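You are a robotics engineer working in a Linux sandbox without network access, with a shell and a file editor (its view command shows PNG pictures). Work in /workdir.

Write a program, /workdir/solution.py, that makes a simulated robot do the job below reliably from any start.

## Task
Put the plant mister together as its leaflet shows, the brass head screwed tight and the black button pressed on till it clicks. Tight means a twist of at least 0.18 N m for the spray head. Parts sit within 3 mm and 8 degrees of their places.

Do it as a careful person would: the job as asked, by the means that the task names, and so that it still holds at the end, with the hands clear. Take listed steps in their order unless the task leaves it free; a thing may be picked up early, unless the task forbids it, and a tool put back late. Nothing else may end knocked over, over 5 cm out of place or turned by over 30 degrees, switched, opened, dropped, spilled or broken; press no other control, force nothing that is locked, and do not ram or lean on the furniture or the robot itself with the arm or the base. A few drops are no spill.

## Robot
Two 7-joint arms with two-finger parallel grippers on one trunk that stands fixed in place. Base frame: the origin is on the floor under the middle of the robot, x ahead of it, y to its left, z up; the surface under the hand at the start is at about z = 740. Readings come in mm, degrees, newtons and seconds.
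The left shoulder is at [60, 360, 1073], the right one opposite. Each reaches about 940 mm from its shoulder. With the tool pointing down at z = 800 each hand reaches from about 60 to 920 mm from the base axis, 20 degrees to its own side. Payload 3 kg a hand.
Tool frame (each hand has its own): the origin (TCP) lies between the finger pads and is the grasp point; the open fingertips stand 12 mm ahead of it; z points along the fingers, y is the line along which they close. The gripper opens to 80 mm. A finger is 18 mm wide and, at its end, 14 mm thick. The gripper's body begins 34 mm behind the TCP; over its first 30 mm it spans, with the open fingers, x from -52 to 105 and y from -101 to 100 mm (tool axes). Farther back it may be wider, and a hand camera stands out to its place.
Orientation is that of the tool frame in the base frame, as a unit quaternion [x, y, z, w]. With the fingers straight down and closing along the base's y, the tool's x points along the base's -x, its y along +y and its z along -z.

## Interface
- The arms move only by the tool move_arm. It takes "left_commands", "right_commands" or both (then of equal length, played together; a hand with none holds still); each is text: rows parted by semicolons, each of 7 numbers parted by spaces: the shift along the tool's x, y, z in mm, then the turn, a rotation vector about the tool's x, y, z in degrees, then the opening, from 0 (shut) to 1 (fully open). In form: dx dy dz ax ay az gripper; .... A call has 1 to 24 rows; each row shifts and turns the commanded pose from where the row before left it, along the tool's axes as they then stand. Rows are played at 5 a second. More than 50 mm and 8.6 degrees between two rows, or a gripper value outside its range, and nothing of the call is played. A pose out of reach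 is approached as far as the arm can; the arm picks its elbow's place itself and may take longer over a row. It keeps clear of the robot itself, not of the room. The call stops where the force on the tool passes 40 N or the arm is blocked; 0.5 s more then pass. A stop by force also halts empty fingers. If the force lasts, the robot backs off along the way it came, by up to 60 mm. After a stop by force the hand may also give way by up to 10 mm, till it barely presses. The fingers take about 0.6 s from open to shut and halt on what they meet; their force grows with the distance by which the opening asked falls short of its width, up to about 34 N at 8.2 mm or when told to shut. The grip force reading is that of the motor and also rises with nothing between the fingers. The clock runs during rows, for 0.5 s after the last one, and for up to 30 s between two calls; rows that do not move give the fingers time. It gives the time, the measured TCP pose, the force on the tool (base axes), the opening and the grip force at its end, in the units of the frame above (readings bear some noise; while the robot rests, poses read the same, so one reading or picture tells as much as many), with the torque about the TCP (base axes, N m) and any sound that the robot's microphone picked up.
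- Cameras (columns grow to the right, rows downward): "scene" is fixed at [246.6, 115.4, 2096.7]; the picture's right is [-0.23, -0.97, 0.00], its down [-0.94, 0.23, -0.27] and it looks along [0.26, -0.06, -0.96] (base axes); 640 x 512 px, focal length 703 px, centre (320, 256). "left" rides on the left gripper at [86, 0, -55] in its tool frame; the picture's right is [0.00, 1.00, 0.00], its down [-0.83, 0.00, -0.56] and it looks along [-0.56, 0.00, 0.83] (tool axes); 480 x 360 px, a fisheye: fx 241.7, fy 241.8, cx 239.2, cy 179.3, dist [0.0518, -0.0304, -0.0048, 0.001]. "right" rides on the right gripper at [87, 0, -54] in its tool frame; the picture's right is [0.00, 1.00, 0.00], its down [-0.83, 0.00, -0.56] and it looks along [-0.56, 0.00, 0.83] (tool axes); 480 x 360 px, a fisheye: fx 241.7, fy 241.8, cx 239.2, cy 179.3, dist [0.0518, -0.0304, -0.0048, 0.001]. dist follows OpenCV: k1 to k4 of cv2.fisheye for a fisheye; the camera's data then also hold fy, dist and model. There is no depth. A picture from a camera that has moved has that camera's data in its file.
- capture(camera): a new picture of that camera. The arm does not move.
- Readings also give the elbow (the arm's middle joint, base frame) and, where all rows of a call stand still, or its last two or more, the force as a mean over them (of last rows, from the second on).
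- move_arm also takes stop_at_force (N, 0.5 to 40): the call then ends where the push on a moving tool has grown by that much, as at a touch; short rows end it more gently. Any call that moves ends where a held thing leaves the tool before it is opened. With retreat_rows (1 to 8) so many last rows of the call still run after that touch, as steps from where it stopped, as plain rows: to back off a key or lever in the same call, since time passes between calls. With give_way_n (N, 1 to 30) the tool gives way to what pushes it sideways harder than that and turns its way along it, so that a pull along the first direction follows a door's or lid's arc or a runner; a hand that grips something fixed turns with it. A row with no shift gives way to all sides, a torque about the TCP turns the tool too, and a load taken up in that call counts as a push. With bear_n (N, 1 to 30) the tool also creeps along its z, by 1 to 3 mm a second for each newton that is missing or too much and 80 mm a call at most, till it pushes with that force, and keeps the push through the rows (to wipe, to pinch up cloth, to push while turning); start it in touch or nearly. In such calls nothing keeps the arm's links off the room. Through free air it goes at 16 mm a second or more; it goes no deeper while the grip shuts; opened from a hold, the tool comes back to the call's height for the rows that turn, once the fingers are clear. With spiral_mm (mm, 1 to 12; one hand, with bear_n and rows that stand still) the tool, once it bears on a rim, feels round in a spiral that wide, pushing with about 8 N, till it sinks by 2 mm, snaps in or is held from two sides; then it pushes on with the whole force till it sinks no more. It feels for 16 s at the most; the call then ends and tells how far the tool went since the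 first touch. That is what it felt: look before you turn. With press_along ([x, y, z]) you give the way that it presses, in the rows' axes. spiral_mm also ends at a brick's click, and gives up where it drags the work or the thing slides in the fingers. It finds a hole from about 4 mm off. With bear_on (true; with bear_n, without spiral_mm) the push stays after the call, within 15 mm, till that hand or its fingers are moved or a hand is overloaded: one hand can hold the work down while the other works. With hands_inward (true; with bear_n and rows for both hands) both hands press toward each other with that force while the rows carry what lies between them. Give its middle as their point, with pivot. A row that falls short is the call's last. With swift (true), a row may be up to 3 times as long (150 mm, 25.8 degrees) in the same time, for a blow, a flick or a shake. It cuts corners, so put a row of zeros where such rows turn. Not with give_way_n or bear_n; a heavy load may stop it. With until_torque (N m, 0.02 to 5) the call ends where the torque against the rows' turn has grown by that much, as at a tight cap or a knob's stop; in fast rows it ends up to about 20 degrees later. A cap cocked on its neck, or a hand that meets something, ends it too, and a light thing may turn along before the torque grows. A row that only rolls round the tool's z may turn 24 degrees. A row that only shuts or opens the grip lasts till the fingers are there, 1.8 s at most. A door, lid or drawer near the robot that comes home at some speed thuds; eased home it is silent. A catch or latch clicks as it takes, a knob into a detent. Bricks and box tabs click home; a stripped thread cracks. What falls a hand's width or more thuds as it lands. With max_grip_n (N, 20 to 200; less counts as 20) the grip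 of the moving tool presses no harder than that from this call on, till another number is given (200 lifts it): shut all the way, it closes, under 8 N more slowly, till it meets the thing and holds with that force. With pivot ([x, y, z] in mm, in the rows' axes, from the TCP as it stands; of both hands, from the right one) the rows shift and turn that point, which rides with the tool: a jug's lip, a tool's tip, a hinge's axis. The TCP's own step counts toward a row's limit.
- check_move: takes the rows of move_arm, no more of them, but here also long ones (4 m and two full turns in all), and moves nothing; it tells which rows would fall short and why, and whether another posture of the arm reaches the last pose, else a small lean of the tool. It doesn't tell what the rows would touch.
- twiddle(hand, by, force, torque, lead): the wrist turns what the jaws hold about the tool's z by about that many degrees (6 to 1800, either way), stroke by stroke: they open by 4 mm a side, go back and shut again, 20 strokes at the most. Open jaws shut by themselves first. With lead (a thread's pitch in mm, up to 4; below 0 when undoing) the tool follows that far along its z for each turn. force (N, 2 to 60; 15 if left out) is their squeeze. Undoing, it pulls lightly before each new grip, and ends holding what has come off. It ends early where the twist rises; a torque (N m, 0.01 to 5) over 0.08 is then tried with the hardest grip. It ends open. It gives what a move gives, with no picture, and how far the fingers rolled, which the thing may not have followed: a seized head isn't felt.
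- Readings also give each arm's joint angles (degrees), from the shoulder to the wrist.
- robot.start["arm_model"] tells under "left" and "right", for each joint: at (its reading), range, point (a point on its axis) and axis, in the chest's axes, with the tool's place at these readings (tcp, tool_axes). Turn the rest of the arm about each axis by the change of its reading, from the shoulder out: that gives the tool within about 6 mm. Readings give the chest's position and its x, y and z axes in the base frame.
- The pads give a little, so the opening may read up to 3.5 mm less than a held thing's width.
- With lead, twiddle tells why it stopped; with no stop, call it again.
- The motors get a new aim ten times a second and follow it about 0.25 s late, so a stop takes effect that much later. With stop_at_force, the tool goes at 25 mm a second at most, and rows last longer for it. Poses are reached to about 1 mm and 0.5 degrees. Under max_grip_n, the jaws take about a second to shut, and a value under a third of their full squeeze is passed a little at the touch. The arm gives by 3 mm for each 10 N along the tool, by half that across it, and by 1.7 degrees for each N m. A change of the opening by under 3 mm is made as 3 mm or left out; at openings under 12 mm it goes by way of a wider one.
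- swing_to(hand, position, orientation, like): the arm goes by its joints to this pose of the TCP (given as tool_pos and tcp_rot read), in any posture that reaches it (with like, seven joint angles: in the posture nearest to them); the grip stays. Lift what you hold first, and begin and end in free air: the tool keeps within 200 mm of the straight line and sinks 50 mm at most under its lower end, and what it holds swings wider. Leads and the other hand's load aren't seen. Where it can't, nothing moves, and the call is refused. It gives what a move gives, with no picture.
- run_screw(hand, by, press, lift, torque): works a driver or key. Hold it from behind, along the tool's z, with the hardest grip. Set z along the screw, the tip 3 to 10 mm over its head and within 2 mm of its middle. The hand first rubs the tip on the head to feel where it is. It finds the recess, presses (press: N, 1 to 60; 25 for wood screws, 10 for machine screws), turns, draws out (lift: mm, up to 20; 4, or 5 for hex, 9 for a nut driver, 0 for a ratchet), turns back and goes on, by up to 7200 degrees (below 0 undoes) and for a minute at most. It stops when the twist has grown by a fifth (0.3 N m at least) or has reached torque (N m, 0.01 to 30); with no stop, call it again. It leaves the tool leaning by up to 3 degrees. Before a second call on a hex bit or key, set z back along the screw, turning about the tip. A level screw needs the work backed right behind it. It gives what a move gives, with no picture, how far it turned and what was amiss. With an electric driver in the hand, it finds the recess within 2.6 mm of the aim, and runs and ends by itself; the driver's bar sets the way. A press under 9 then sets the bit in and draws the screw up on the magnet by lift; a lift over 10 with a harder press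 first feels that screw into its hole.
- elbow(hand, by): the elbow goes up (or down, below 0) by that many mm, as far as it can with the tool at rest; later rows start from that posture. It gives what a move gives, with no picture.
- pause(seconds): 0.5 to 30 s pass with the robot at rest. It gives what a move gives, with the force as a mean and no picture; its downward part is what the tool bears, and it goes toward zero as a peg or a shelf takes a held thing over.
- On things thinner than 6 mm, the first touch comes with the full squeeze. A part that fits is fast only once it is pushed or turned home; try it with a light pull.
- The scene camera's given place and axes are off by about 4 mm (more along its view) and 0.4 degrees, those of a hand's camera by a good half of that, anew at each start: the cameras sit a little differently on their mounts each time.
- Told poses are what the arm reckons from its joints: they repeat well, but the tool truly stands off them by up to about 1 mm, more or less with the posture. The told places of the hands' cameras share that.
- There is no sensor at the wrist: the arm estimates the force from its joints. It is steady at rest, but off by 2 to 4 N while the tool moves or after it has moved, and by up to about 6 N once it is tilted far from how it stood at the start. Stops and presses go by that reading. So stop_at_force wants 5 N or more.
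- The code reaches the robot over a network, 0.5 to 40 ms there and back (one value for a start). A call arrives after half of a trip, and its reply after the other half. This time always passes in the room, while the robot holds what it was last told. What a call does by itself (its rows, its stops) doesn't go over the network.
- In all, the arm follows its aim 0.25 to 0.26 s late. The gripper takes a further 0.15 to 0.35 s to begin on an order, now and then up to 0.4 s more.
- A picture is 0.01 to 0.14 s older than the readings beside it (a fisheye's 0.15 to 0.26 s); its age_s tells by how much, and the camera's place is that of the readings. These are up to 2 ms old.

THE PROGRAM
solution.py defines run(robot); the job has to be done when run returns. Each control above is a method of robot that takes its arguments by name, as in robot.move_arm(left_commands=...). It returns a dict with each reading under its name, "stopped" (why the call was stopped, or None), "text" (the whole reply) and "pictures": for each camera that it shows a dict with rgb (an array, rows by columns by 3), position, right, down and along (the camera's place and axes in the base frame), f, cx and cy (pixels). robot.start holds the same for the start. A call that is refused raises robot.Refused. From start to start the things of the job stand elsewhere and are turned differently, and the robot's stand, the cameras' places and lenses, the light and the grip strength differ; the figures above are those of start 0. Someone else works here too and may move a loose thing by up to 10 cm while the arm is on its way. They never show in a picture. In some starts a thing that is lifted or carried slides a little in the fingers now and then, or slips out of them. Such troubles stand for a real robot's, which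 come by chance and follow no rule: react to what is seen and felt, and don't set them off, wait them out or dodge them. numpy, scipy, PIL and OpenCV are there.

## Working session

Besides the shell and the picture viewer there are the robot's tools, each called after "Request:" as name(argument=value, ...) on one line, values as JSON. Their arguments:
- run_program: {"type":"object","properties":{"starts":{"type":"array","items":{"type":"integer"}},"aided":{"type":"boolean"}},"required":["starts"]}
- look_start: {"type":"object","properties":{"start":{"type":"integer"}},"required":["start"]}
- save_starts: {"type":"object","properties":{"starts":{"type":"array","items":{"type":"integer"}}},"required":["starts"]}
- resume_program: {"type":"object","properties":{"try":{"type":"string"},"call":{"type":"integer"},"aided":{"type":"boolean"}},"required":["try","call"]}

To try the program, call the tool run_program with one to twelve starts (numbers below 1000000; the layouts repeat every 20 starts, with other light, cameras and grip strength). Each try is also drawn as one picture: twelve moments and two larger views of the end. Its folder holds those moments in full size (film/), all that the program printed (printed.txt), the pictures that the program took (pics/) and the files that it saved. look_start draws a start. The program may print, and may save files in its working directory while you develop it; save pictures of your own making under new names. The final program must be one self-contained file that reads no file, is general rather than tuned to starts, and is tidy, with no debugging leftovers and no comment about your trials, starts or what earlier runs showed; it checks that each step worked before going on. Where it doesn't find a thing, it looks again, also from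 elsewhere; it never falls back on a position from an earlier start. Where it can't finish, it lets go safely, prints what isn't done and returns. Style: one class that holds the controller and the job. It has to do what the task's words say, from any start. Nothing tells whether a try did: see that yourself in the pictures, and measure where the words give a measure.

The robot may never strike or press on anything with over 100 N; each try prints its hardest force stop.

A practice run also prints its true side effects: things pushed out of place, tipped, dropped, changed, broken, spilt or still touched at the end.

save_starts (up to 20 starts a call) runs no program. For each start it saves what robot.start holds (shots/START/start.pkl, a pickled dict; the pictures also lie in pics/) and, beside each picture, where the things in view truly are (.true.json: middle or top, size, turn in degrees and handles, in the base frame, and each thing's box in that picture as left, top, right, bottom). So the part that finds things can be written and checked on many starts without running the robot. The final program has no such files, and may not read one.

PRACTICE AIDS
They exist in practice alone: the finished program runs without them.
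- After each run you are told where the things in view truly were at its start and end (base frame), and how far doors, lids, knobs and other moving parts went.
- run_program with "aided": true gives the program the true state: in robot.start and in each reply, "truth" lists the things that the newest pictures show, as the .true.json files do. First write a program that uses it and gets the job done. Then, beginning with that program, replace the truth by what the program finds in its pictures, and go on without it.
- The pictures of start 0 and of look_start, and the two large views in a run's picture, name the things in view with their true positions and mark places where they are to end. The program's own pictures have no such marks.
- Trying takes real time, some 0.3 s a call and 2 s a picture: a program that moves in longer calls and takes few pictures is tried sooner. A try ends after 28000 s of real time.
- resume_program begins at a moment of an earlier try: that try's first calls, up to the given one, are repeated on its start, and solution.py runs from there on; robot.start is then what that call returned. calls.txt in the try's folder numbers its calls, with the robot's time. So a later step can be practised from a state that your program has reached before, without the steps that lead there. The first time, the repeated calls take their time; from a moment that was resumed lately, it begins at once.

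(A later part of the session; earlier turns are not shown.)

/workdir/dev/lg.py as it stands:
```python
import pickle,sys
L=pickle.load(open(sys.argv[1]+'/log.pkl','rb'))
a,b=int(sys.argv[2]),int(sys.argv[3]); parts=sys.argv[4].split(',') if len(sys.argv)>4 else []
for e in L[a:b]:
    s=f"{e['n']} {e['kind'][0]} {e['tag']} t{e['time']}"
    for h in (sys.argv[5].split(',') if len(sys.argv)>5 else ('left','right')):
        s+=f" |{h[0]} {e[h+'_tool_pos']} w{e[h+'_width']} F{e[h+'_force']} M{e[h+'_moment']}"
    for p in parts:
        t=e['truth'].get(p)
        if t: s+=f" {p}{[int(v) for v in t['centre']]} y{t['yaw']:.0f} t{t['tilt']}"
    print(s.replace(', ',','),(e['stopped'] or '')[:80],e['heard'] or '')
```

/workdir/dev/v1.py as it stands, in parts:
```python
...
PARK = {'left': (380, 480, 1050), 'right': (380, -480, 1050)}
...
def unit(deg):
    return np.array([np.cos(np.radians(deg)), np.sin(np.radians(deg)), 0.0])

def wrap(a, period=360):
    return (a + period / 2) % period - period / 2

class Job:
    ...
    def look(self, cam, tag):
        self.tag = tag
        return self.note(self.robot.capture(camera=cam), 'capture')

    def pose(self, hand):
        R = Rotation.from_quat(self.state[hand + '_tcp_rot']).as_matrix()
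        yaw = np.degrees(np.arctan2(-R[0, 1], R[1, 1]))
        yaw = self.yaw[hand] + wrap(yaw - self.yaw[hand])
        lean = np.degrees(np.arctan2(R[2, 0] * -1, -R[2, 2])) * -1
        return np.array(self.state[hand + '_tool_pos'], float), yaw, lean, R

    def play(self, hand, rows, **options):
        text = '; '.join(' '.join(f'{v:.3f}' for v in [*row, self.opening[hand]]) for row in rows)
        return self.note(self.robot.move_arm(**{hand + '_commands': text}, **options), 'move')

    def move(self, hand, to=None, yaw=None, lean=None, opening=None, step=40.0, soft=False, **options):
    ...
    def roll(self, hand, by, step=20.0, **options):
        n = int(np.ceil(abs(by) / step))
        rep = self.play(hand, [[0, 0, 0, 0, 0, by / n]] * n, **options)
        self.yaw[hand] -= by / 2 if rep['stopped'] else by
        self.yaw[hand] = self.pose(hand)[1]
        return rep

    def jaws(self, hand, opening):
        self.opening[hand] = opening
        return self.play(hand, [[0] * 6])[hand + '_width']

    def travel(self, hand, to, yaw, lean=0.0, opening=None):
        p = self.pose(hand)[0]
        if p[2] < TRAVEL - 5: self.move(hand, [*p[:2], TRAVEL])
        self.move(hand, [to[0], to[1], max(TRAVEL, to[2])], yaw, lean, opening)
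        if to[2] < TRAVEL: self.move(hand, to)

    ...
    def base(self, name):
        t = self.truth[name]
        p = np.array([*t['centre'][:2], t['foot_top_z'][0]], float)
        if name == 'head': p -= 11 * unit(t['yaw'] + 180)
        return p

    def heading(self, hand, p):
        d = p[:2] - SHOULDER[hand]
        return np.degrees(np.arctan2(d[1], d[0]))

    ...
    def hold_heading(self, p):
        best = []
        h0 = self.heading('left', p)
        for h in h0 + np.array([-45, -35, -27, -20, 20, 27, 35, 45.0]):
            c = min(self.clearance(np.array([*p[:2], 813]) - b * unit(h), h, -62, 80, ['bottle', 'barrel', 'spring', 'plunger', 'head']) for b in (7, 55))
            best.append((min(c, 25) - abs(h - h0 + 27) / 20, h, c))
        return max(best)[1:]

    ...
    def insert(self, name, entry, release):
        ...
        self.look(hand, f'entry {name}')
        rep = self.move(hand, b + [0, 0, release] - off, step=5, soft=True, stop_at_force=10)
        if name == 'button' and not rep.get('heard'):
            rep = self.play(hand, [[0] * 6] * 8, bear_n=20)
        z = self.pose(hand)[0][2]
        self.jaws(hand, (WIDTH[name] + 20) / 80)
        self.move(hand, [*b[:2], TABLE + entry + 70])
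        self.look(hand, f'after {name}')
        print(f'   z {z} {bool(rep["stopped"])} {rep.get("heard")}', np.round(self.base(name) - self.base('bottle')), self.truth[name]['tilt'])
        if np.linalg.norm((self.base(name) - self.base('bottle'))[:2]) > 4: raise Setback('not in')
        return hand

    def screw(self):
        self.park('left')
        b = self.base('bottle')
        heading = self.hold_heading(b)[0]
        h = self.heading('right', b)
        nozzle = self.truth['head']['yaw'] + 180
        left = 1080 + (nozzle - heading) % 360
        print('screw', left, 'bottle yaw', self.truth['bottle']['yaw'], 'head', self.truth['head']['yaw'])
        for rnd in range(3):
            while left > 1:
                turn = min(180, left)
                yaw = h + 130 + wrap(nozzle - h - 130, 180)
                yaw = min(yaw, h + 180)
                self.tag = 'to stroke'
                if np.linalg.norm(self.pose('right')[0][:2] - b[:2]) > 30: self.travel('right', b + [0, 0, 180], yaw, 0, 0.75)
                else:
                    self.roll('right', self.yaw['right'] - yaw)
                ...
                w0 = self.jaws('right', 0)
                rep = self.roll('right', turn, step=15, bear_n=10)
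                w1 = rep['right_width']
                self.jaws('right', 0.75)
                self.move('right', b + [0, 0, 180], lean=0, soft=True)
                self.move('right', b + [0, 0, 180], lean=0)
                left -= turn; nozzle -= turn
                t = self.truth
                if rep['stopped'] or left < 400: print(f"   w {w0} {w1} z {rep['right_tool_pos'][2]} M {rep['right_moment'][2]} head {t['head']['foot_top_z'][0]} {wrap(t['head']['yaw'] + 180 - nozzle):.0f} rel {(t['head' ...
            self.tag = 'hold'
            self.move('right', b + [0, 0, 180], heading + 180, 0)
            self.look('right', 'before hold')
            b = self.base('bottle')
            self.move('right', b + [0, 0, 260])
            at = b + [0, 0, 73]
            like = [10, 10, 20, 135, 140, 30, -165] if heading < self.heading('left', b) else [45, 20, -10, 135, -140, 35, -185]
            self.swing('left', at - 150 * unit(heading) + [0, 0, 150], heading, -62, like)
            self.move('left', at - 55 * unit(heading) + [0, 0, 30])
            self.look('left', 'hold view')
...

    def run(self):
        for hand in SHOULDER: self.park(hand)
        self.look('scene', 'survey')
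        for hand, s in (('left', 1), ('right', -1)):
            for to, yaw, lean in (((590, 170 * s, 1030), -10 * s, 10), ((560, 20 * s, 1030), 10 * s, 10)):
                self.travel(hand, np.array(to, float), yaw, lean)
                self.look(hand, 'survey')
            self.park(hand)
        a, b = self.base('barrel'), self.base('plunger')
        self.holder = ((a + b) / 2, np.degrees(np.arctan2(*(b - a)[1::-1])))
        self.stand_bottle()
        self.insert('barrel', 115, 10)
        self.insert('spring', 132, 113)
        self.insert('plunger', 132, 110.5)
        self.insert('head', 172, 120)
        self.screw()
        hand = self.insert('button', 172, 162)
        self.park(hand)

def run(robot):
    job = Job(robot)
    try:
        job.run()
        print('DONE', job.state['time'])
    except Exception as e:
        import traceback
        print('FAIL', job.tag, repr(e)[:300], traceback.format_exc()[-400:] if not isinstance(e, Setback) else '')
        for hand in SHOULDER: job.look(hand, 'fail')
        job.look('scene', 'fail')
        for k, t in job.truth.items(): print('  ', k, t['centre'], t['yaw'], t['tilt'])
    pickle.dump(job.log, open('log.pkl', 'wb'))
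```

Request:
run_program(starts=[1,3,4,5,6,7], aided=true)

```text
start 1: the program ran to its end; ended at 240 s after 184 calls; force stops 0; side effects: none; picture: runs/017_start1/film.png
truly, at the start (base frame, mm): mister bottle middle [600.0, 149.0, 797.0], turned -120.0 degrees; pump barrel middle [724.0, 272.0, 807.0], turned -70.0 degrees; pump spring middle [739.0, 225.0, 788.0], turned -70.0 degrees; pump plunger middle [756.0, 178.0, 793.0], turned -70.0 degrees; spray head middle [722.0, -47.0, 756.0], turned -161.0 degrees; thumb button middle [789.0, -202.0, 748.0], turned -87.0 degrees; corner post middle [587.0, -360.0, 819.0], turned 0.0 degrees; pump parts holder middle [739.0, 225.0, 761.0], turned -70.0 degrees; corner post middle [587.0, -410.0, 819.0], turned -90.0 degrees
truly, at the end (base frame, mm): mister bottle middle [601.0, 157.0, 797.0], turned 171.0 degrees; pump plunger middle [601.0, 158.0, 881.0], turned -149.0 degrees; spray head middle [607.0, 148.0, 861.0], turned 123.0 degrees; thumb button middle [601.0, 158.0, 911.0], turned -68.0 degrees; corner post middle [587.0, -460.0, 819.0], turned -90.0 degrees; corner post middle [587.0, -510.0, 819.0], turned 180.0 degrees; corner post middle [587.0, -410.0, 819.0], turned -90.0 degrees; corner post middle [587.0, -360.0, 819.0], turned 0.0 degrees; post holder middle [587.0, -435.0, 753.0], turned -90.0 degrees; clear pane middle [737.0, -501.0, 803.0], turned 0.0 degrees; clear pane middle [737.0, -457.0, 803.0], turned 0.0 degrees; clear pane middle [737.0, -413.0, 803.0], turned 0.0 degrees; clear pane middle [737.0, -369.0, 803.0], turned 0.0 degrees
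barrel left c54 w18.0   z 873.0 False None [ 1.  0. 10.] 0
spring left c10 w10.5   z 885.6 False None [-1.  0. 78.] 0
plunger left c28 w9.0   z 910.5 False None [  0.  -1. 110.] 0
head right c67 w36.0   z 880.2 False None [ -0.  -0. 112.] 0
screw 1151.342612602143 bottle yaw -120.0 head -157.0
   w 31.5 31.5 z 878.7 M -0.2 head 846.0 -1 rel 163.0 bottle [600.0, 156.0] -141.0 None
   w 30.8 30.5 z 878.6 M -0.11 head 845.0 -1 rel 346.0 bottle [600.0, 157.0] -144.0 None
   w 29.8 29.2 z 880.3 M -0.11 head 845.0 0 rel 322.0 bottle [601.0, 158.0] 170.0 None
   swing [ -14.  -11.   17.  157.  112.   46. -143.] [ 0. -0. -0.] None
   tighten -28 [  -7.   30.   20.  129.  133.   39. -170.] wl 56.8 w 31.0 31.2 head 10.0 bottle 1.0 0.34 None
   swing [-14. -36.  -6. 156.  -4.  60. -17.] [0. 0. 0.] None
button right c248 w23.8   z 915.9 False snap [  0.   1. 164.] 0
DONE 239.8

start 3: the program ran to its end; ended at 237 s after 184 calls; force stops 0; side effects: none; picture: runs/017_start3/film.png
truly, at the start (base frame, mm): mister bottle middle [487.0, 132.0, 797.0], turned 14.0 degrees; pump barrel middle [667.0, 137.0, 807.0], turned -105.0 degrees; pump spring middle [653.0, 89.0, 788.0], turned -105.0 degrees; pump plunger middle [640.0, 41.0, 793.0], turned -105.0 degrees; spray head middle [691.0, -55.0, 756.0], turned -86.0 degrees; thumb button middle [650.0, -134.0, 748.0], turned 70.0 degrees; corner post middle [537.0, -360.0, 819.0], turned 0.0 degrees; corner post middle [537.0, -410.0, 819.0], turned -90.0 degrees; clear pane middle [687.0, -369.0, 803.0], turned 0.0 degrees; corner post middle [537.0, -460.0, 819.0], turned -90.0 degrees; pump parts holder middle [653.0, 89.0, 761.0], turned -105.0 degrees; clear pane middle [687.0, -413.0,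 803.0], turned 0.0 degrees; post holder middle [537.0, -435.0, 753.0], turned -90.0 degrees; corner post middle [537.0, -510.0, 819.0], turned 180.0 degrees; clear pane middle [687.0, -457.0, 803.0], turned 0.0 degrees; pane holder middle [687.0, -435.0, 753.0], turned -90.0 degrees
truly, at the end (base frame, mm): mister bottle middle [489.0, 135.0, 797.0], turned -69.0 degrees; pump plunger middle [489.0, 135.0, 881.0], turned 174.0 degrees; spray head middle [494.0, 125.0, 861.0], turned 118.0 degrees; thumb button middle [488.0, 135.0, 911.0], turned 84.0 degrees; corner post middle [537.0, -460.0, 819.0], turned -90.0 degrees; corner post middle [537.0, -510.0, 819.0], turned 180.0 degrees; corner post middle [537.0, -410.0, 819.0], turned -90.0 degrees; corner post middle [537.0, -360.0, 819.0], turned 0.0 degrees; post holder middle [537.0, -435.0, 753.0], turned -90.0 degrees; clear pane middle [687.0, -457.0, 803.0], turned 0.0 degrees; clear pane middle [687.0, -501.0, 803.0], turned 0.0 degrees; clear pane middle [687.0, -413.0, 803.0], turned 0.0 degrees; clear pane middle [687.0, -369.0, 803.0], turned 0.0 degrees; pane holder middle [687.0, -435.0, 753.0], turned -90.0 degrees
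barrel left c54 w18.0   z 872.8 False None [ 0.  0. 10.] 0
spring left c10 w10.6   z 885.5 False None [-1.  0. 78.] 0
plunger left c28 w8.6   z 911.3 False None [  0.   0. 110.] 0
head right c37 w36.7   z 879.4 False None [ -0.   0. 112.] 0
screw 1168.1003375981452 bottle yaw 14.0 head -147.0
   w 31.2 31.2 z 878.7 M -0.1 head 846.0 0 rel 29.0 bottle [488.0, 135.0] 4.0 None
   w 30.7 30.5 z 878.6 M -0.08 head 845.0 0 rel 210.0 bottle [488.0, 135.0] 3.0 None
   w 29.8 28.8 z 881.1 M 0.03 head 845.0 0 rel 194.0 bottle [489.0, 135.0] -69.0 None
   swing [  18.  -28.  -16.  172.  102.   40. -143.] [0. 0. 0.] None
   tighten -27 [  26.   20.   -8.  148.  137.   54. -168.] wl 55.7 w 31.2 31.2 head 8.0 bottle 1.0 0.55 None
   swing [-14. -36.  -6. 156.  -4.  60. -17.] [0. 0. 0.] None
button right c41 w23.8   z 916.7 False snap [ -1.   0. 164.] 1
DONE 237.3

start 4: the program ran to its end; ended at 279 s after 216 calls; force stops 0; side effects: none; picture: runs/017_start4/film.png
truly, at the start (base frame, mm): mister bottle middle [685.0, 141.0, 797.0], turned -60.0 degrees; pump barrel middle [646.0, 41.0, 807.0], turned -108.0 degrees; pump spring middle [629.0, -5.0, 788.0], turned -108.0 degrees; pump plunger middle [614.0, -53.0, 793.0], turned -108.0 degrees; spray head middle [668.0, -158.0, 756.0], turned 61.0 degrees; thumb button middle [447.0, -66.0, 748.0], turned 96.0 degrees; pump parts holder middle [629.0, -5.0, 761.0], turned -108.0 degrees; corner post middle [487.0, -460.0, 819.0], turned 0.0 degrees; clear pane middle [637.0, -469.0, 803.0], turned 0.0 degrees; mister leaflet middle [886.0, -29.0, 873.0], turned -92.0 degrees; corner post middle [487.0, -510.0, 819.0], turned -90.0 degrees; clear pane middle [637.0, -513.0, 803.0], turned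 0.0 degrees
truly, at the end (base frame, mm): mister bottle middle [564.0, 162.0, 797.0], turned 51.0 degrees; pump plunger middle [564.0, 163.0, 881.0], turned 7.0 degrees; spray head middle [571.0, 154.0, 861.0], turned 127.0 degrees; thumb button middle [564.0, 163.0, 911.0], turned 113.0 degrees; corner post middle [487.0, -460.0, 819.0], turned 0.0 degrees; corner post middle [487.0, -510.0, 819.0], turned -90.0 degrees; corner post middle [487.0, -560.0, 819.0], turned -90.0 degrees; corner post middle [487.0, -610.0, 819.0], turned -180.0 degrees; post holder middle [487.0, -535.0, 753.0], turned -90.0 degrees; clear pane middle [637.0, -469.0, 803.0], turned 0.0 degrees; clear pane middle [637.0, -513.0, 803.0], turned 0.0 degrees; clear pane middle [637.0, -557.0, 803.0], turned 0.0 degrees; clear pane middle [637.0, -601.0, 803.0], turned 0.0 degrees; pane holder middle [637.0, -535.0, 753.0], turned -90.0 degrees
bottle left c30 w28.8bottle [685. 141. 740.] -> [560. 160. 740.]
barrel left c53 w18.2   z 872.4 False None [ 0. -1. 10.] 0
spring left c10 w10.6   z 884.3 False None [ 1. -1. 78.] 0
plunger left c28 w8.8   z 910.9 False None [  0.   0. 110.] 0
MOVED head [ 673.33290582 -148.37918322  760.        ] [ 658.3093408  -201.98932751  760.        ]
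MOVED head [ 658.3093408  -201.98932751  760.        ] [ 647.3093408  -236.98932751  760.        ]
head right c85 w36.2   z 880.2 False None [ -0.  -0. 112.] 0
screw 1333.8014094863518 bottle yaw -60.0 head 25.0
   w 31.0 30.4 z 879.3 M 0.16 head 845.0 0 rel 96.0 bottle [562.0, 162.0] -71.0 None
   w 30.1 27.5 z 884.6 M 0.25 head 845.0 1 rel 81.0 bottle [563.0, 163.0] 125.0 None
   w 29.5 28.1 z 883.8 M 0.22 head 845.0 -0 rel 80.0 bottle [564.0, 163.0] 51.0 None
   swing [ -13.  -17.   14.  164.  111.   48. -143.] [-0. -0. -0.] None
   tighten -27 [  -5.   26.   18.  136.  136.   43. -172.] wl 56.5 w 31.1 31.0 head 6.0 bottle 0.0 0.47 None
   swing [-14. -37.  -6. 156.  -4.  60. -17.] [-0.  0. -0.] None
button left c80 w23.9   z 915.9 False snap [  0.   1. 164.] 0
DONE 278.6

start 5: the program ran to its end; ended at 242 s after 186 calls; force stops 0; side effects: none; picture: runs/017_start5/film.png
truly, at the start (base frame, mm): mister bottle middle [473.0, 183.0, 797.0], turned -9.0 degrees; pump barrel middle [639.0, 121.0, 807.0], turned -86.0 degrees; pump spring middle [641.0, 72.0, 788.0], turned -86.0 degrees; pump plunger middle [645.0, 22.0, 793.0], turned -86.0 degrees; spray head middle [484.0, 13.0, 756.0], turned 171.0 degrees; thumb button middle [558.0, -37.0, 748.0], turned 146.0 degrees; pump parts holder middle [641.0, 72.0, 761.0], turned -86.0 degrees; corner post middle [487.0, -360.0, 819.0], turned 0.0 degrees; clear pane middle [637.0, -369.0, 803.0], turned 0.0 degrees; corner post middle [487.0, -410.0, 819.0], turned -90.0 degrees; clear pane middle [637.0, -413.0, 803.0], turned 0.0 degrees; mister leaflet middle [892.0, 45.0, 873.0], turned -79.0 degrees; corner post middle [487.0, -460.0, 819.0], turned -90.0 degrees; clear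 pane middle [637.0, -457.0, 803.0], turned 0.0 degrees
truly, at the end (base frame, mm): mister bottle middle [474.0, 188.0, 797.0], turned -46.0 degrees; pump plunger middle [474.0, 187.0, 881.0], turned -130.0 degrees; spray head middle [480.0, 178.0, 861.0], turned 122.0 degrees; thumb button middle [474.0, 187.0, 911.0], turned 134.0 degrees; corner post middle [487.0, -460.0, 819.0], turned -90.0 degrees; corner post middle [487.0, -510.0, 819.0], turned -180.0 degrees; corner post middle [487.0, -410.0, 819.0], turned -90.0 degrees; corner post middle [487.0, -360.0, 819.0], turned 0.0 degrees; post holder middle [487.0, -435.0, 753.0], turned -90.0 degrees; clear pane middle [637.0, -501.0, 803.0], turned 0.0 degrees; clear pane middle [637.0, -457.0, 803.0], turned 0.0 degrees; clear pane middle [637.0, -413.0, 803.0], turned 0.0 degrees; clear pane middle [637.0, -369.0, 803.0], turned 0.0 degrees; pane holder middle [637.0, -435.0, 753.0], turned -90.0 degrees
barrel left c53 w18.4   z 873.1 False None [ 1. -1. 10.] 0
spring left c10 w10.8   z 886.3 False None [ 1.  0. 78.] 0
plunger left c28 w9.0   z 911.5 False None [  0.   1. 110.] 0
head left c36 w36.0   z 879.3 False None [  0.   0. 112.] 0
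screw 1119.1985905136482 bottle yaw -9.0 head 169.0
   w 32.4 32.0 z 878.5 M -0.07 head 847.0 0 rel 185.0 bottle [474.0, 185.0] -16.0 None
   w 31.7 31.3 z 878.7 M -0.05 head 846.0 0 rel 9.0 bottle [474.0, 186.0] -20.0 None
   w 30.6 30.2 z 879.2 M -0.02 head 845.0 0 rel 192.0 bottle [474.0, 187.0] -23.0 None
   w 30.2 29.5 z 880.1 M 0.14 head 845.0 0 rel 176.0 bottle [475.0, 188.0] -46.0 None
   swing [  61.  -74.  -70.  169.  113.  -15. -181.] [-1. -0.  0.] None
   tighten -28 [ 129.  -35. -124.  149.  136.   35. -195.] wl 57.2 w 31.0 31.0 head 9.0 bottle 1.0 0.32 None
   swing [-14. -37.  -6. 156.  -4.  60. -17.] [-1.  0. -0.] None
button left c24 w23.8   z 916.6 False snap [  0.  -1. 164.] 0
DONE 242.5

start 6: the program ran to its end; ended at 228 s after 181 calls; force stops 0; side effects: none; picture: runs/017_start6/film.png
truly, at the start (base frame, mm): mister bottle middle [500.0, -18.0, 797.0], turned 111.0 degrees; pump barrel middle [648.0, 117.0, 807.0], turned -113.0 degrees; pump spring middle [628.0, 72.0, 788.0], turned -113.0 degrees; pump plunger middle [608.0, 26.0, 793.0], turned -113.0 degrees; spray head middle [534.0, -124.0, 756.0], turned -167.0 degrees; thumb button middle [593.0, -258.0, 748.0], turned 31.0 degrees; clear pane middle [637.0, -469.0, 803.0], turned 0.0 degrees; corner post middle [487.0, -460.0, 819.0], turned 0.0 degrees; pump parts holder middle [628.0, 72.0, 761.0], turned -113.0 degrees; clear pane middle [637.0, -513.0, 803.0], turned 0.0 degrees; corner post middle [487.0, -510.0, 819.0], turned -90.0 degrees; mister leaflet middle [896.0, -92.0, 873.0], turned -82.0 degrees; clear pane middle [637.0, -557.0, 803.0], turned 0.0 degrees; corner post middle [487.0, -560.0, 819.0], turned -90.0 degrees; pane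 holder middle [637.0, -535.0, 753.0], turned -90.0 degrees; clear pane middle [637.0, -601.0, 803.0], turned 0.0 degrees
truly, at the end (base frame, mm): mister bottle middle [501.0, -9.0, 797.0], turned 4.0 degrees; pump plunger middle [501.0, -8.0, 881.0], turned 110.0 degrees; spray head middle [507.0, -18.0, 861.0], turned 124.0 degrees; thumb button middle [501.0, -8.0, 911.0], turned 50.0 degrees; corner post middle [487.0, -460.0, 819.0], turned 0.0 degrees; corner post middle [487.0, -510.0, 819.0], turned -90.0 degrees; corner post middle [487.0, -560.0, 819.0], turned -90.0 degrees; corner post middle [487.0, -610.0, 819.0], turned -180.0 degrees; post holder middle [487.0, -535.0, 753.0], turned -90.0 degrees; clear pane middle [637.0, -469.0, 803.0], turned 0.0 degrees; clear pane middle [637.0, -513.0, 803.0], turned 0.0 degrees; clear pane middle [637.0, -557.0, 803.0], turned 0.0 degrees; clear pane middle [637.0, -601.0, 803.0], turned 0.0 degrees; pane holder middle [637.0, -535.0, 753.0], turned -90.0 degrees
barrel left c53 w18.7   z 874.0 False None [ 0.  1. 10.] 0
spring left c10 w10.9   z 884.3 False None [ 1.  0. 78.] 0
plunger left c28 w9.4   z 910.9 False None [  0.  -1. 110.] 0
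head right c13 w36.7   z 878.9 False None [  1.  -0. 112.] 0
screw 1202.6655755972938 bottle yaw 111.0 head -125.0
   w 32.0 31.6 z 879.2 M -0.04 head 846.0 6 rel 326.0 bottle [500.0, -12.0] 95.0 None
   w 31.6 30.4 z 879.1 M -0.06 head 845.0 11 rel 151.0 bottle [500.0, -11.0] 95.0 None
   w 30.4 29.2 z 881.1 M -0.06 head 845.0 14 rel 122.0 bottle [502.0, -9.0] 4.0 None
   swing [   2.  -12.   20.  158.  113.   46. -143.] [-1.  0. -0.] None
   tighten -28 [  10.   30.   22.  130.  134.   38. -172.] wl 56.6 w 32.4 31.6 head 3.0 bottle 0.0 0.18 None
   swing [-14. -36.  -6. 156.  -4.  60. -17.] [0. 0. 0.] None
button right c123 w24.2   z 916.1 False snap [  0.   1. 164.] 0
DONE 227.5

start 7: the program ran to its end; ended at 181 s after 153 calls; force stops 0; side effects: none; picture: runs/017_start7/film.png
truly, at the start (base frame, mm): mister bottle middle [598.0, -101.0, 797.0], turned 15.0 degrees; pump barrel middle [519.0, 89.0, 807.0], turned -67.0 degrees; pump spring middle [536.0, 43.0, 788.0], turned -67.0 degrees; pump plunger middle [555.0, -3.0, 793.0], turned -67.0 degrees; spray head middle [640.0, -324.0, 756.0], turned 3.0 degrees; thumb button middle [711.0, -131.0, 748.0], turned -47.0 degrees; corner post middle [487.0, -460.0, 819.0], turned 0.0 degrees; corner post middle [487.0, -510.0, 819.0], turned -90.0 degrees; clear pane middle [637.0, -469.0, 803.0], turned 0.0 degrees; clear pane middle [637.0, -513.0, 803.0], turned 0.0 degrees; corner post middle [487.0, -560.0, 819.0], turned -90.0 degrees; clear pane middle [637.0, -557.0, 803.0], turned 0.0 degrees; post holder middle [487.0, -535.0, 753.0], turned -90.0 degrees; corner post middle [487.0, -610.0, 819.0], turned -180.0 degrees; pane holder middle [637.0, -535.0, 753.0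], turned -90.0 degrees; clear pane middle [637.0, -601.0, 803.0], turned 0.0 degrees
truly, at the end (base frame, mm): mister bottle middle [606.0, -105.0, 797.0], turned -171.0 degrees; pump plunger middle [607.0, -105.0, 881.0], turned 126.0 degrees; spray head middle [617.0, -104.0, 861.0], turned -176.0 degrees; thumb button middle [711.0, -131.0, 748.0], turned -47.0 degrees; pump parts holder middle [536.0, 42.0, 761.0], turned -67.0 degrees; mister leaflet middle [892.0, -107.0, 873.0], turned -90.0 degrees; clear pane middle [637.0, -469.0, 803.0], turned 0.0 degrees; corner post middle [487.0, -460.0, 819.0], turned 0.0 degrees
barrel right c54 w18.1   z 873.6 False None [ 1.  0. 10.] 0
spring right c10 w10.7   z 884.7 False None [-1.  0. 78.] 0
plunger right c28 w9.0   z 911.1 False None [  0.   0. 110.] 0
head right c96 w35.9   z 880.9 False None [ -0.   0. 112.] 0
screw 1268.5925230927899 bottle yaw 15.0 head 13.0
   w 31.8 31.6 z 878.4 M 0.25 head 846.0 -1 rel 198.0 bottle [604.0, -104.0] -6.0 None
   w 31.0 30.7 z 878.6 M 0.07 head 845.0 0 rel 23.0 bottle [605.0, -105.0] -10.0 None
   w 30.0 28.0 z 882.9 M 0.17 head 845.0 0 rel 355.0 bottle [605.0, -105.0] -162.0 None
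   w 30.1 29.9 z 879.6 M 0.03 head 845.0 -0 rel 355.0 bottle [606.0, -105.0] -171.0 None
FAIL before hold Refused('it found no way there; nothing moved')  v in q], like=like), 'swing')
                    ~~~~~~~~~~~~~~~~~~~^^^^^^^^^^^^^^^^^^^^^^^^^^^^^^^^^^^^^^^^^^^^^^^^^^^^^^^^^^^^^^^^^^^^^^^^^^^^^^^^^^^^^^^^^^
           ~~~~~~~~~~~~^^
Refused: it found no way there; nothing moved

   bottle [606.0, -105.0, 797.0] -171.0 0
   barrel [607.0, -105.0, 811.0] 94.0 0
   spring [607.0, -105.0, 834.0] 139.0 0
   plunger [607.0, -105.0, 881.0] 126.0 0
   head [617.0, -104.0, 861.0] -176.0 0
   button [711.0, -131.0, 748.0] -47.0 0
   holder [536.0, 42.0, 761.0] -67.0 0
```

```bash
cd /workdir; python - <<'E'
import pickle,glob
for r in sorted(glob.glob('runs/01[47]*')):
    L=pickle.load(open(r+'/log.pkl','rb'))
    print(r,max(e['left_gripper_force'] for e in L),max(e['right_gripper_force'] for e in L))
E
python dev/lg.py runs/017_start6 108 160 head,bottle right | grep -v " c " | cut -c1-170; python dev/lg.py runs/017_start4 84 100 head right | cut -c1-170
```

```text
runs/014_start0 34.5 34.4
runs/014_start2 0.2 36.5
runs/017_start1 43.4 43.6
runs/017_start3 44.8 44.9
runs/017_start4 38.5 38.7
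runs/017_start5 40.8 40.6
runs/017_start6 21.6 21.7
runs/017_start7 0.2 41.4
109 m stroke t128.4 |r [499.8,-13.6,880.2] w60.5 F[-0.1,0.2,2.9] M[-0.11,-0.02,-0.01] head[494,-23,865] y57 t0 bottle[500,-14,797] y100 t0  
110 m stroke t130.2 |r [499.8,-13.8,880.1] w32.8 F[0.5,-0.5,3.1] M[-0.02,-0.01,-0.07] head[494,-23,865] y57 t0 bottle[500,-14,798] y100 t0  
111 m stroke t133.1 |r [500.3,-13.2,879.2] w32.8 F[-1.6,-1.4,10.0] M[0.11,-0.14,-0.09] head[507,-3,863] y-122 t0 bottle[500,-13,798] y96 t0  
112 m stroke t135.1 |r [500.0,-13.3,879.5] w60.5 F[-0.1,-1.1,2.6] M[0.18,-0.09,-0.08] head[506,-4,863] y-122 t0 bottle[500,-13,797] y96 t0  
113 m stroke t136.0 |r [499.9,-14.6,915.8] w60.5 F[0.6,0.6,0.3] M[-0.12,-0.01,-0.07] head[506,-4,863] y-122 t0 bottle[500,-13,797] y96 t0  
114 m stroke t136.7 |r [499.9,-14.7,919.3] w60.5 F[1.3,0.4,-0.1] M[-0.24,0.06,-0.17] head[506,-4,863] y-122 t0 bottle[500,-13,797] y96 t0  
115 m to stroke t139.2 |r [499.9,-14.3,919.5] w60.5 F[-0.5,0.6,1.4] M[-0.14,-0.1,0.02] head[506,-4,863] y-122 t0 bottle[500,-13,797] y96 t0  
117 m stroke t140.4 |r [499.7,-12.9,879.6] w60.5 F[0.3,1.2,0.4] M[-0.14,0.11,0.03] head[506,-4,863] y-122 t0 bottle[500,-13,797] y96 t0  
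118 m stroke t142.0 |r [500.1,-12.8,880.1] w32.0 F[0.7,0.7,0.9] M[-0.15,0.19,0.06] head[506,-3,863] y-122 t0 bottle[500,-13,797] y96 t0  
119 m stroke t145.1 |r [499.9,-12.1,879.2] w31.6 F[-1.6,-0.6,9.6] M[-0.02,0.06,-0.04] head[495,-21,862] y60 t0 bottle[500,-12,798] y94 t0  
120 m stroke t147.0 |r [499.7,-12.3,879.7] w60.5 F[0.6,0.1,0.7] M[-0.09,0.13,0.06] head[495,-22,862] y61 t0 bottle[500,-12,797] y95 t0  
121 m stroke t147.9 |r [500.1,-13.3,915.5] w60.5 F[-1.6,-0.1,1.4] M[0.08,-0.28,-0.01] head[495,-22,862] y61 t0 bottle[500,-12,797] y95 t0  
122 m stroke t148.6 |r [500.2,-13.2,919.2] w60.5 F[-1.7,0.2,1.7] M[-0.07,-0.23,0.12] head[495,-22,862] y61 t0 bottle[500,-12,797] y95 t0  
123 m to stroke t151.1 |r [500.3,-13.3,919.8] w60.5 F[-1.1,0.6,0.9] M[-0.08,-0.25,-0.12] head[495,-22,862] y61 t0 bottle[500,-12,797] y95 t0  
125 m stroke t152.3 |r [499.9,-12.0,879.4] w60.5 F[0.4,1.1,2.1] M[-0.26,0.03,-0.21] head[495,-22,862] y61 t0 bottle[500,-12,797] y95 t0  
126 m stroke t153.6 |r [500.0,-12.0,879.5] w31.6 F[1.0,1.0,2.3] M[-0.22,0.0,-0.19] head[495,-21,862] y61 t0 bottle[500,-12,798] y95 t0  
127 m stroke t156.5 |r [500.2,-11.6,879.1] w30.4 F[-2.3,-1.6,7.5] M[-0.04,-0.15,-0.06] head[506,-1,861] y-115 t0 bottle[501,-11,798] y95 t0  
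128 m stroke t158.4 |r [500.0,-11.7,879.4] w60.5 F[-0.5,-0.6,-0.6] M[0.09,-0.16,-0.07] head[505,-1,861] y-114 t0 bottle[500,-11,797] y95 t0  
129 m stroke t159.3 |r [500.4,-11.7,916.3] w60.5 F[-0.3,1.3,1.2] M[-0.13,-0.11,0.03] head[505,-1,861] y-114 t0 bottle[500,-11,797] y95 t0  
130 m stroke t160.0 |r [499.5,-12.6,919.4] w60.5 F[-0.2,1.1,0.8] M[-0.11,-0.17,-0.04] head[505,-1,861] y-114 t0 bottle[500,-11,797] y95 t0  
131 m to stroke t162.3 |r [499.4,-12.5,919.5] w60.5 F[0.2,0.7,2.0] M[-0.17,-0.01,-0.29] head[505,-1,861] y-114 t0 bottle[500,-11,797] y95 t0  
133 m stroke t163.4 |r [500.8,-11.3,879.6] w60.5 F[0.0,2.2,1.0] M[-0.03,-0.03,-0.03] head[505,-1,861] y-114 t0 bottle[500,-11,797] y95 t0  
134 m stroke t165.0 |r [500.5,-11.1,879.3] w30.4 F[-0.1,1.5,1.3] M[-0.12,-0.1,-0.06] head[505,-1,861] y-114 t0 bottle[500,-11,798] y95 t0  
135 m stroke t167.3 |r [501.0,-9.7,881.1] w29.2 F[-0.6,1.2,12.0] M[0.13,-0.22,-0.06] head[508,-18,861] y126 t0 bottle[502,-9,797] y4 t0  
136 m stroke t168.9 |r [501.0,-9.7,881.4] w60.1 F[-0.9,0.5,0.9] M[0.02,-0.23,-0.14] head[508,-18,861] y126 t0 bottle[502,-9,797] y4 t0  
137 m stroke t169.6 |r [499.7,-12.6,913.8] w60.1 F[-0.4,2.5,-0.8] M[-0.47,-0.25,-0.1] head[508,-18,861] y126 t0 bottle[502,-9,797] y4 t0  
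138 m stroke t170.3 |r [499.8,-10.3,919.9] w60.1 F[-0.8,1.5,0.1] M[-0.28,-0.23,-0.04] head[508,-18,861] y126 t0 bottle[502,-9,797] y4 t0  
139 m hold t171.4 |r [500.0,-10.9,920.7] w60.1 F[-2.7,1.8,1.7] M[-0.19,-0.31,-0.26] head[508,-18,861] y126 t0 bottle[502,-9,797] y4 t0  
141 m before hold t172.3 |r [501.9,-8.9,999.5] w60.1 F[1.0,1.2,1.4] M[-0.13,-0.02,-0.16] head[508,-18,861] y126 t0 bottle[502,-9,797] y4 t0  
142 s before hold t176.1 |r [502.0,-8.8,999.5] w60.1 F[-0.3,1.8,1.3] M[-0.18,-0.01,-0.03] head[508,-18,861] y126 t0 bottle[502,-9,797] y4 t0  
143 m before hold t177.4 |r [501.9,-8.9,999.9] w60.1 F[-0.6,1.2,0.7] M[-0.1,-0.09,-0.16] head[508,-18,861] y126 t0 bottle[502,-9,797] y4 t0  
145 m hold view t178.5 |r [501.9,-9.2,999.9] w60.1 F[-0.7,1.1,0.6] M[-0.09,-0.16,0.12] head[508,-18,861] y126 t0 bottle[502,-9,797] y4 t0  
146 m hold view t179.8 |r [501.9,-9.2,999.9] w60.1 F[-1.2,1.3,-0.2] M[-0.13,-0.25,-0.05] head[508,-18,861] y126 t0 bottle[502,-9,797] y4 t0  
147 m hold view t181.4 |r [502.0,-9.2,999.8] w60.1 F[-1.2,1.3,-0.2] M[-0.12,-0.24,-0.04] head[507,-18,861] y126 t0 bottle[501,-9,798] y4 t0  
148 m hold view t182.3 |r [502.2,-9.5,920.2] w60.1 F[-0.7,0.1,0.3] M[-0.1,-0.09,0.03] head[507,-18,861] y126 t0 bottle[500,-9,798] y4 t0  
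150 m held view t183.4 |r [500.6,-8.2,879.2] w60.1 F[0.4,0.7,1.6] M[-0.28,0.11,0.09] head[507,-18,861] y126 t0 bottle[501,-9,798] y4 t0  
151 m held view t184.7 |r [500.3,-8.2,877.1] w60.1 F[0.2,0.8,5.5] M[-0.12,0.07,0.15] head[507,-18,861] y126 t0 bottle[501,-9,798] y4 t0  
152 m held view t186.3 |r [500.8,-9.1,877.4] w32.4 F[-3.5,-1.6,6.9] M[0.09,-0.01,-0.02] head[508,-18,861] y126 t0 bottle[501,-9,797] y4 t0  
153 m held view t190.6 |r [500.7,-7.9,877.0] w31.6 F[-3.5,-2.6,17.9] M[-0.14,0.23,0.18] head[507,-18,861] y123 t0 bottle[501,-9,797] y4 t0  
154 m held view t192.6 |r [500.2,-8.2,877.7] w60.1 F[1.1,-0.2,0.4] M[0.1,0.06,0.05] head[507,-18,861] y124 t0 bottle[501,-9,798] y4 t0  
155 m held view t193.5 |r [501.1,-9.6,932.4] w60.1 F[0.1,0.8,0.4] M[-0.2,0.03,-0.24] head[507,-18,861] y124 t0 bottle[501,-9,798] y4 t0  
156 m held view t194.4 |r [501.5,-9.0,999.1] w60.1 F[0.0,-0.8,0.0] M[0.13,0.03,-0.07] head[507,-18,861] y124 t0 bottle[501,-9,798] y4 t0  
157 m held view t195.5 |r [501.7,-8.8,999.3] w60.1 F[-0.3,-0.6,0.6] M[0.07,-0.03,-0.1] head[507,-18,861] y124 t0 bottle[500,-9,797] y4 t0  
158 m held view t196.8 |r [501.7,-8.8,999.3] w60.1 F[0.2,-0.7,0.4] M[0.12,0.12,-0.1] head[507,-18,861] y124 t0 bottle[500,-9,797] y4 t0  
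159 m held view t198.3 |r [501.9,-8.8,999.2] w60.1 F[-0.7,0.4,0.2] M[0.08,-0.03,-0.06] head[507,-18,861] y124 t0 bottle[500,-9,797] y4 t0  
84 m to head t96.8 |r [672.8,-149.0,805.1] w63.0 F[1.1,-0.8,0.2] M[0.09,-0.01,0.06] head[652,-211,756] y55 t1  
85 c hover head t96.8 |r [672.8,-149.0,805.1] w63.0 F[1.1,-0.8,0.2] M[0.09,-0.01,0.06] head[652,-211,756] y55 t1  
86 m to head t98.1 |r [673.1,-148.8,960.0] w63.0 F[-0.8,0.9,0.3] M[-0.07,-0.1,0.17] head[641,-246,756] y55 t0  
87 m to head t99.0 |r [658.6,-201.7,959.4] w63.0 F[0.8,-1.1,-0.7] M[0.17,0.06,0.15] head[641,-246,756] y55 t0  
88 m to head t100.3 |r [657.7,-202.3,805.6] w63.0 F[-1.2,-1.3,0.1] M[0.21,-0.17,0.09] head[641,-246,756] y55 t0  
89 c hover head t100.3 |r [657.7,-202.3,805.6] w63.0 F[-1.2,-1.3,0.1] M[0.21,-0.17,0.09] head[641,-246,756] y55 t0  
90 m to head t101.7 |r [658.2,-201.3,960.2] w63.0 F[-0.9,0.0,-0.1] M[0.01,-0.06,0.07] head[641,-246,756] y55 t0  
91 m to head t103.1 |r [647.4,-236.6,960.1] w63.0 F[-0.3,-0.5,0.0] M[0.09,-0.05,0.15] head[641,-246,756] y55 t0  
92 m to head t105.2 |r [646.8,-238.0,804.2] w63.0 F[-0.4,-0.3,0.2] M[0.02,-0.02,0.27] head[641,-246,756] y55 t0  
93 c hover head t105.2 |r [646.8,-238.0,804.2] w63.0 F[-0.4,-0.3,0.2] M[0.02,-0.02,0.27] head[641,-246,756] y55 t0  
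94 m grasp head t106.3 |r [646.8,-237.0,760.2] w63.0 F[-0.1,-0.5,0.8] M[0.06,-0.1,0.2] head[641,-246,756] y55 t0  
95 m grasp head t107.9 |r [646.7,-237.0,760.2] w36.2 F[0.1,0.5,-0.8] M[-0.04,-0.07,0.14] head[641,-246,756] y54 t0  
96 m lift head t110.2 |r [647.0,-237.5,1010.5] w36.2 F[0.6,-1.1,-2.2] M[0.19,-0.06,0.18] head[642,-246,1006] y54 t0  
97 c lifted head t110.2 |r [647.0,-237.5,1010.5] w36.2 F[0.6,-1.1,-2.2] M[0.19,-0.06,0.18] head[642,-246,1006] y54 t0  
98 m carry head t113.6 |r [558.7,158.9,1011.5] w36.2 F[0.3,-0.5,0.2] M[0.14,-0.07,0.12] head[551,154,1007] y26 t0  
99 m carry head t114.3 |r [559.8,160.3,1010.2] w36.2 F[0.1,0.3,-1.0] M[0.13,-0.06,0.17] head[552,156,1006] y25 t0  
```

```bash
cd /workdir
python - <<'E'
s=open('/workdir/dev/v1.py').read()
s=s.replace("[-45, -35, -27, -20, 20, 27, 35, 45.0]","[-50, -45, -40, -35, -30, -25, -20.0]")
s=s.replace("left = 1080 + (nozzle - heading) % 360","left = 1120 + (nozzle - heading - 1120) % 360")
a=s.index("            self.move('right', b + [0, 0, 180], heading + 180, 0)")
b=s.index("    def run(self):")
s=s[:a]+"""            self.move('right', b + [0, 0, 180], heading + 180 - 25, 0)
            self.look('right', 'before hold')
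            b = self.base('bottle')
            nozzle = self.truth['head']['yaw'] + 180
            self.move('right', b + [0, 0, 270])
            at = b + [0, 0, 73]
            self.travel('left', at - 200 * unit(heading) + [0, 0, 200], heading, 0, 1.0) if 0 else None
            self.move('left', at - 110 * unit(heading) + [0, 0, 120], heading, -62)
            self.move('left', at - 55 * unit(heading) + [0, 0, 30])
            self.look('left', 'hold view')
            self.move('left', at - 55 * unit(heading), step=15)
            self.move('left', at - 7 * unit(heading), step=15)
            wl = self.jaws('left', 0)
            self.move('right', b + [0, 0, 180], heading + wrap(nozzle - heading) + 180 + 25)
            self.look('right', 'held view')
            b = self.base('bottle')
            self.move('right', b + [0, 0, 139.5], step=15)
            self.play('right', [[0] * 6] * 4, bear_n=6)
            w = self.jaws('right', 0)
            y0 = self.pose('right')[1]
            a0, b0 = self.truth['head']['yaw'], self.truth['bottle']['yaw']
            rep = self.play('right', [[0] * 6] * 4 + [[0, 0, 0, 0, 0, 1.8]] * 20, bear_n=16, until_torque=0.6)
            went = wrap(a0 - self.truth['head']['yaw'])
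            print('   tighten', round(heading - self.heading('left', b)), np.round(rep['left_joint angles']), 'gf', rep['left_gripper_force'], 'w', wl, w, 'hand', round(y0 - self.pose('right')[1]), 'head', went, 'bottle', wrap(b0 - self.truth['bottle']['yaw']), rep['right_moment'][2], (rep['stopped'] or '')[:50])
            nozzle -= went
            self.jaws('right', 0.75)
            self.roll('right', -10)
            self.move('right', b + [0, 0, 200], soft=True)
            self.move('right', b + [0, 0, 270], lean=0)
            self.jaws('left', 1)
            self.move('left', at - 55 * unit(heading), step=15)
            self.move('left', at - 110 * unit(heading) + [0, 0, 120])
            self.move('left', PARK['left'], 0, 0)
            if rep['stopped']: return
            left = (nozzle - heading) % 360
            self.move('right', b + [0, 0, 180])

"""+s[b:]
s=s.replace("if rep['stopped'] or left < 400: print","if rep['stopped']: print")
s=s.replace("        print('screw', left, 'bottle yaw', self.truth['bottle']['yaw'], 'head', self.truth['head']['yaw'])\n","")
s=s.replace("""print(f'   z {z} {bool(rep["stopped"])} {rep.get("heard")}', np.round(self.base(name) - self.base('bottle')), self.truth[name]['tilt'])""","""print('', int(bool(rep["stopped"])), rep.get("heard") or '', round((self.base(name) - self.base('bottle'))[2]), end='; ')""")
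s=s.replace("traceback.format_exc()[-400:]","traceback.format_exc()[-200:]")
open('/workdir/dev/v1.py','w').write(s)
E
cp dev/v1.py solution.py
```

```text
(no output)
```

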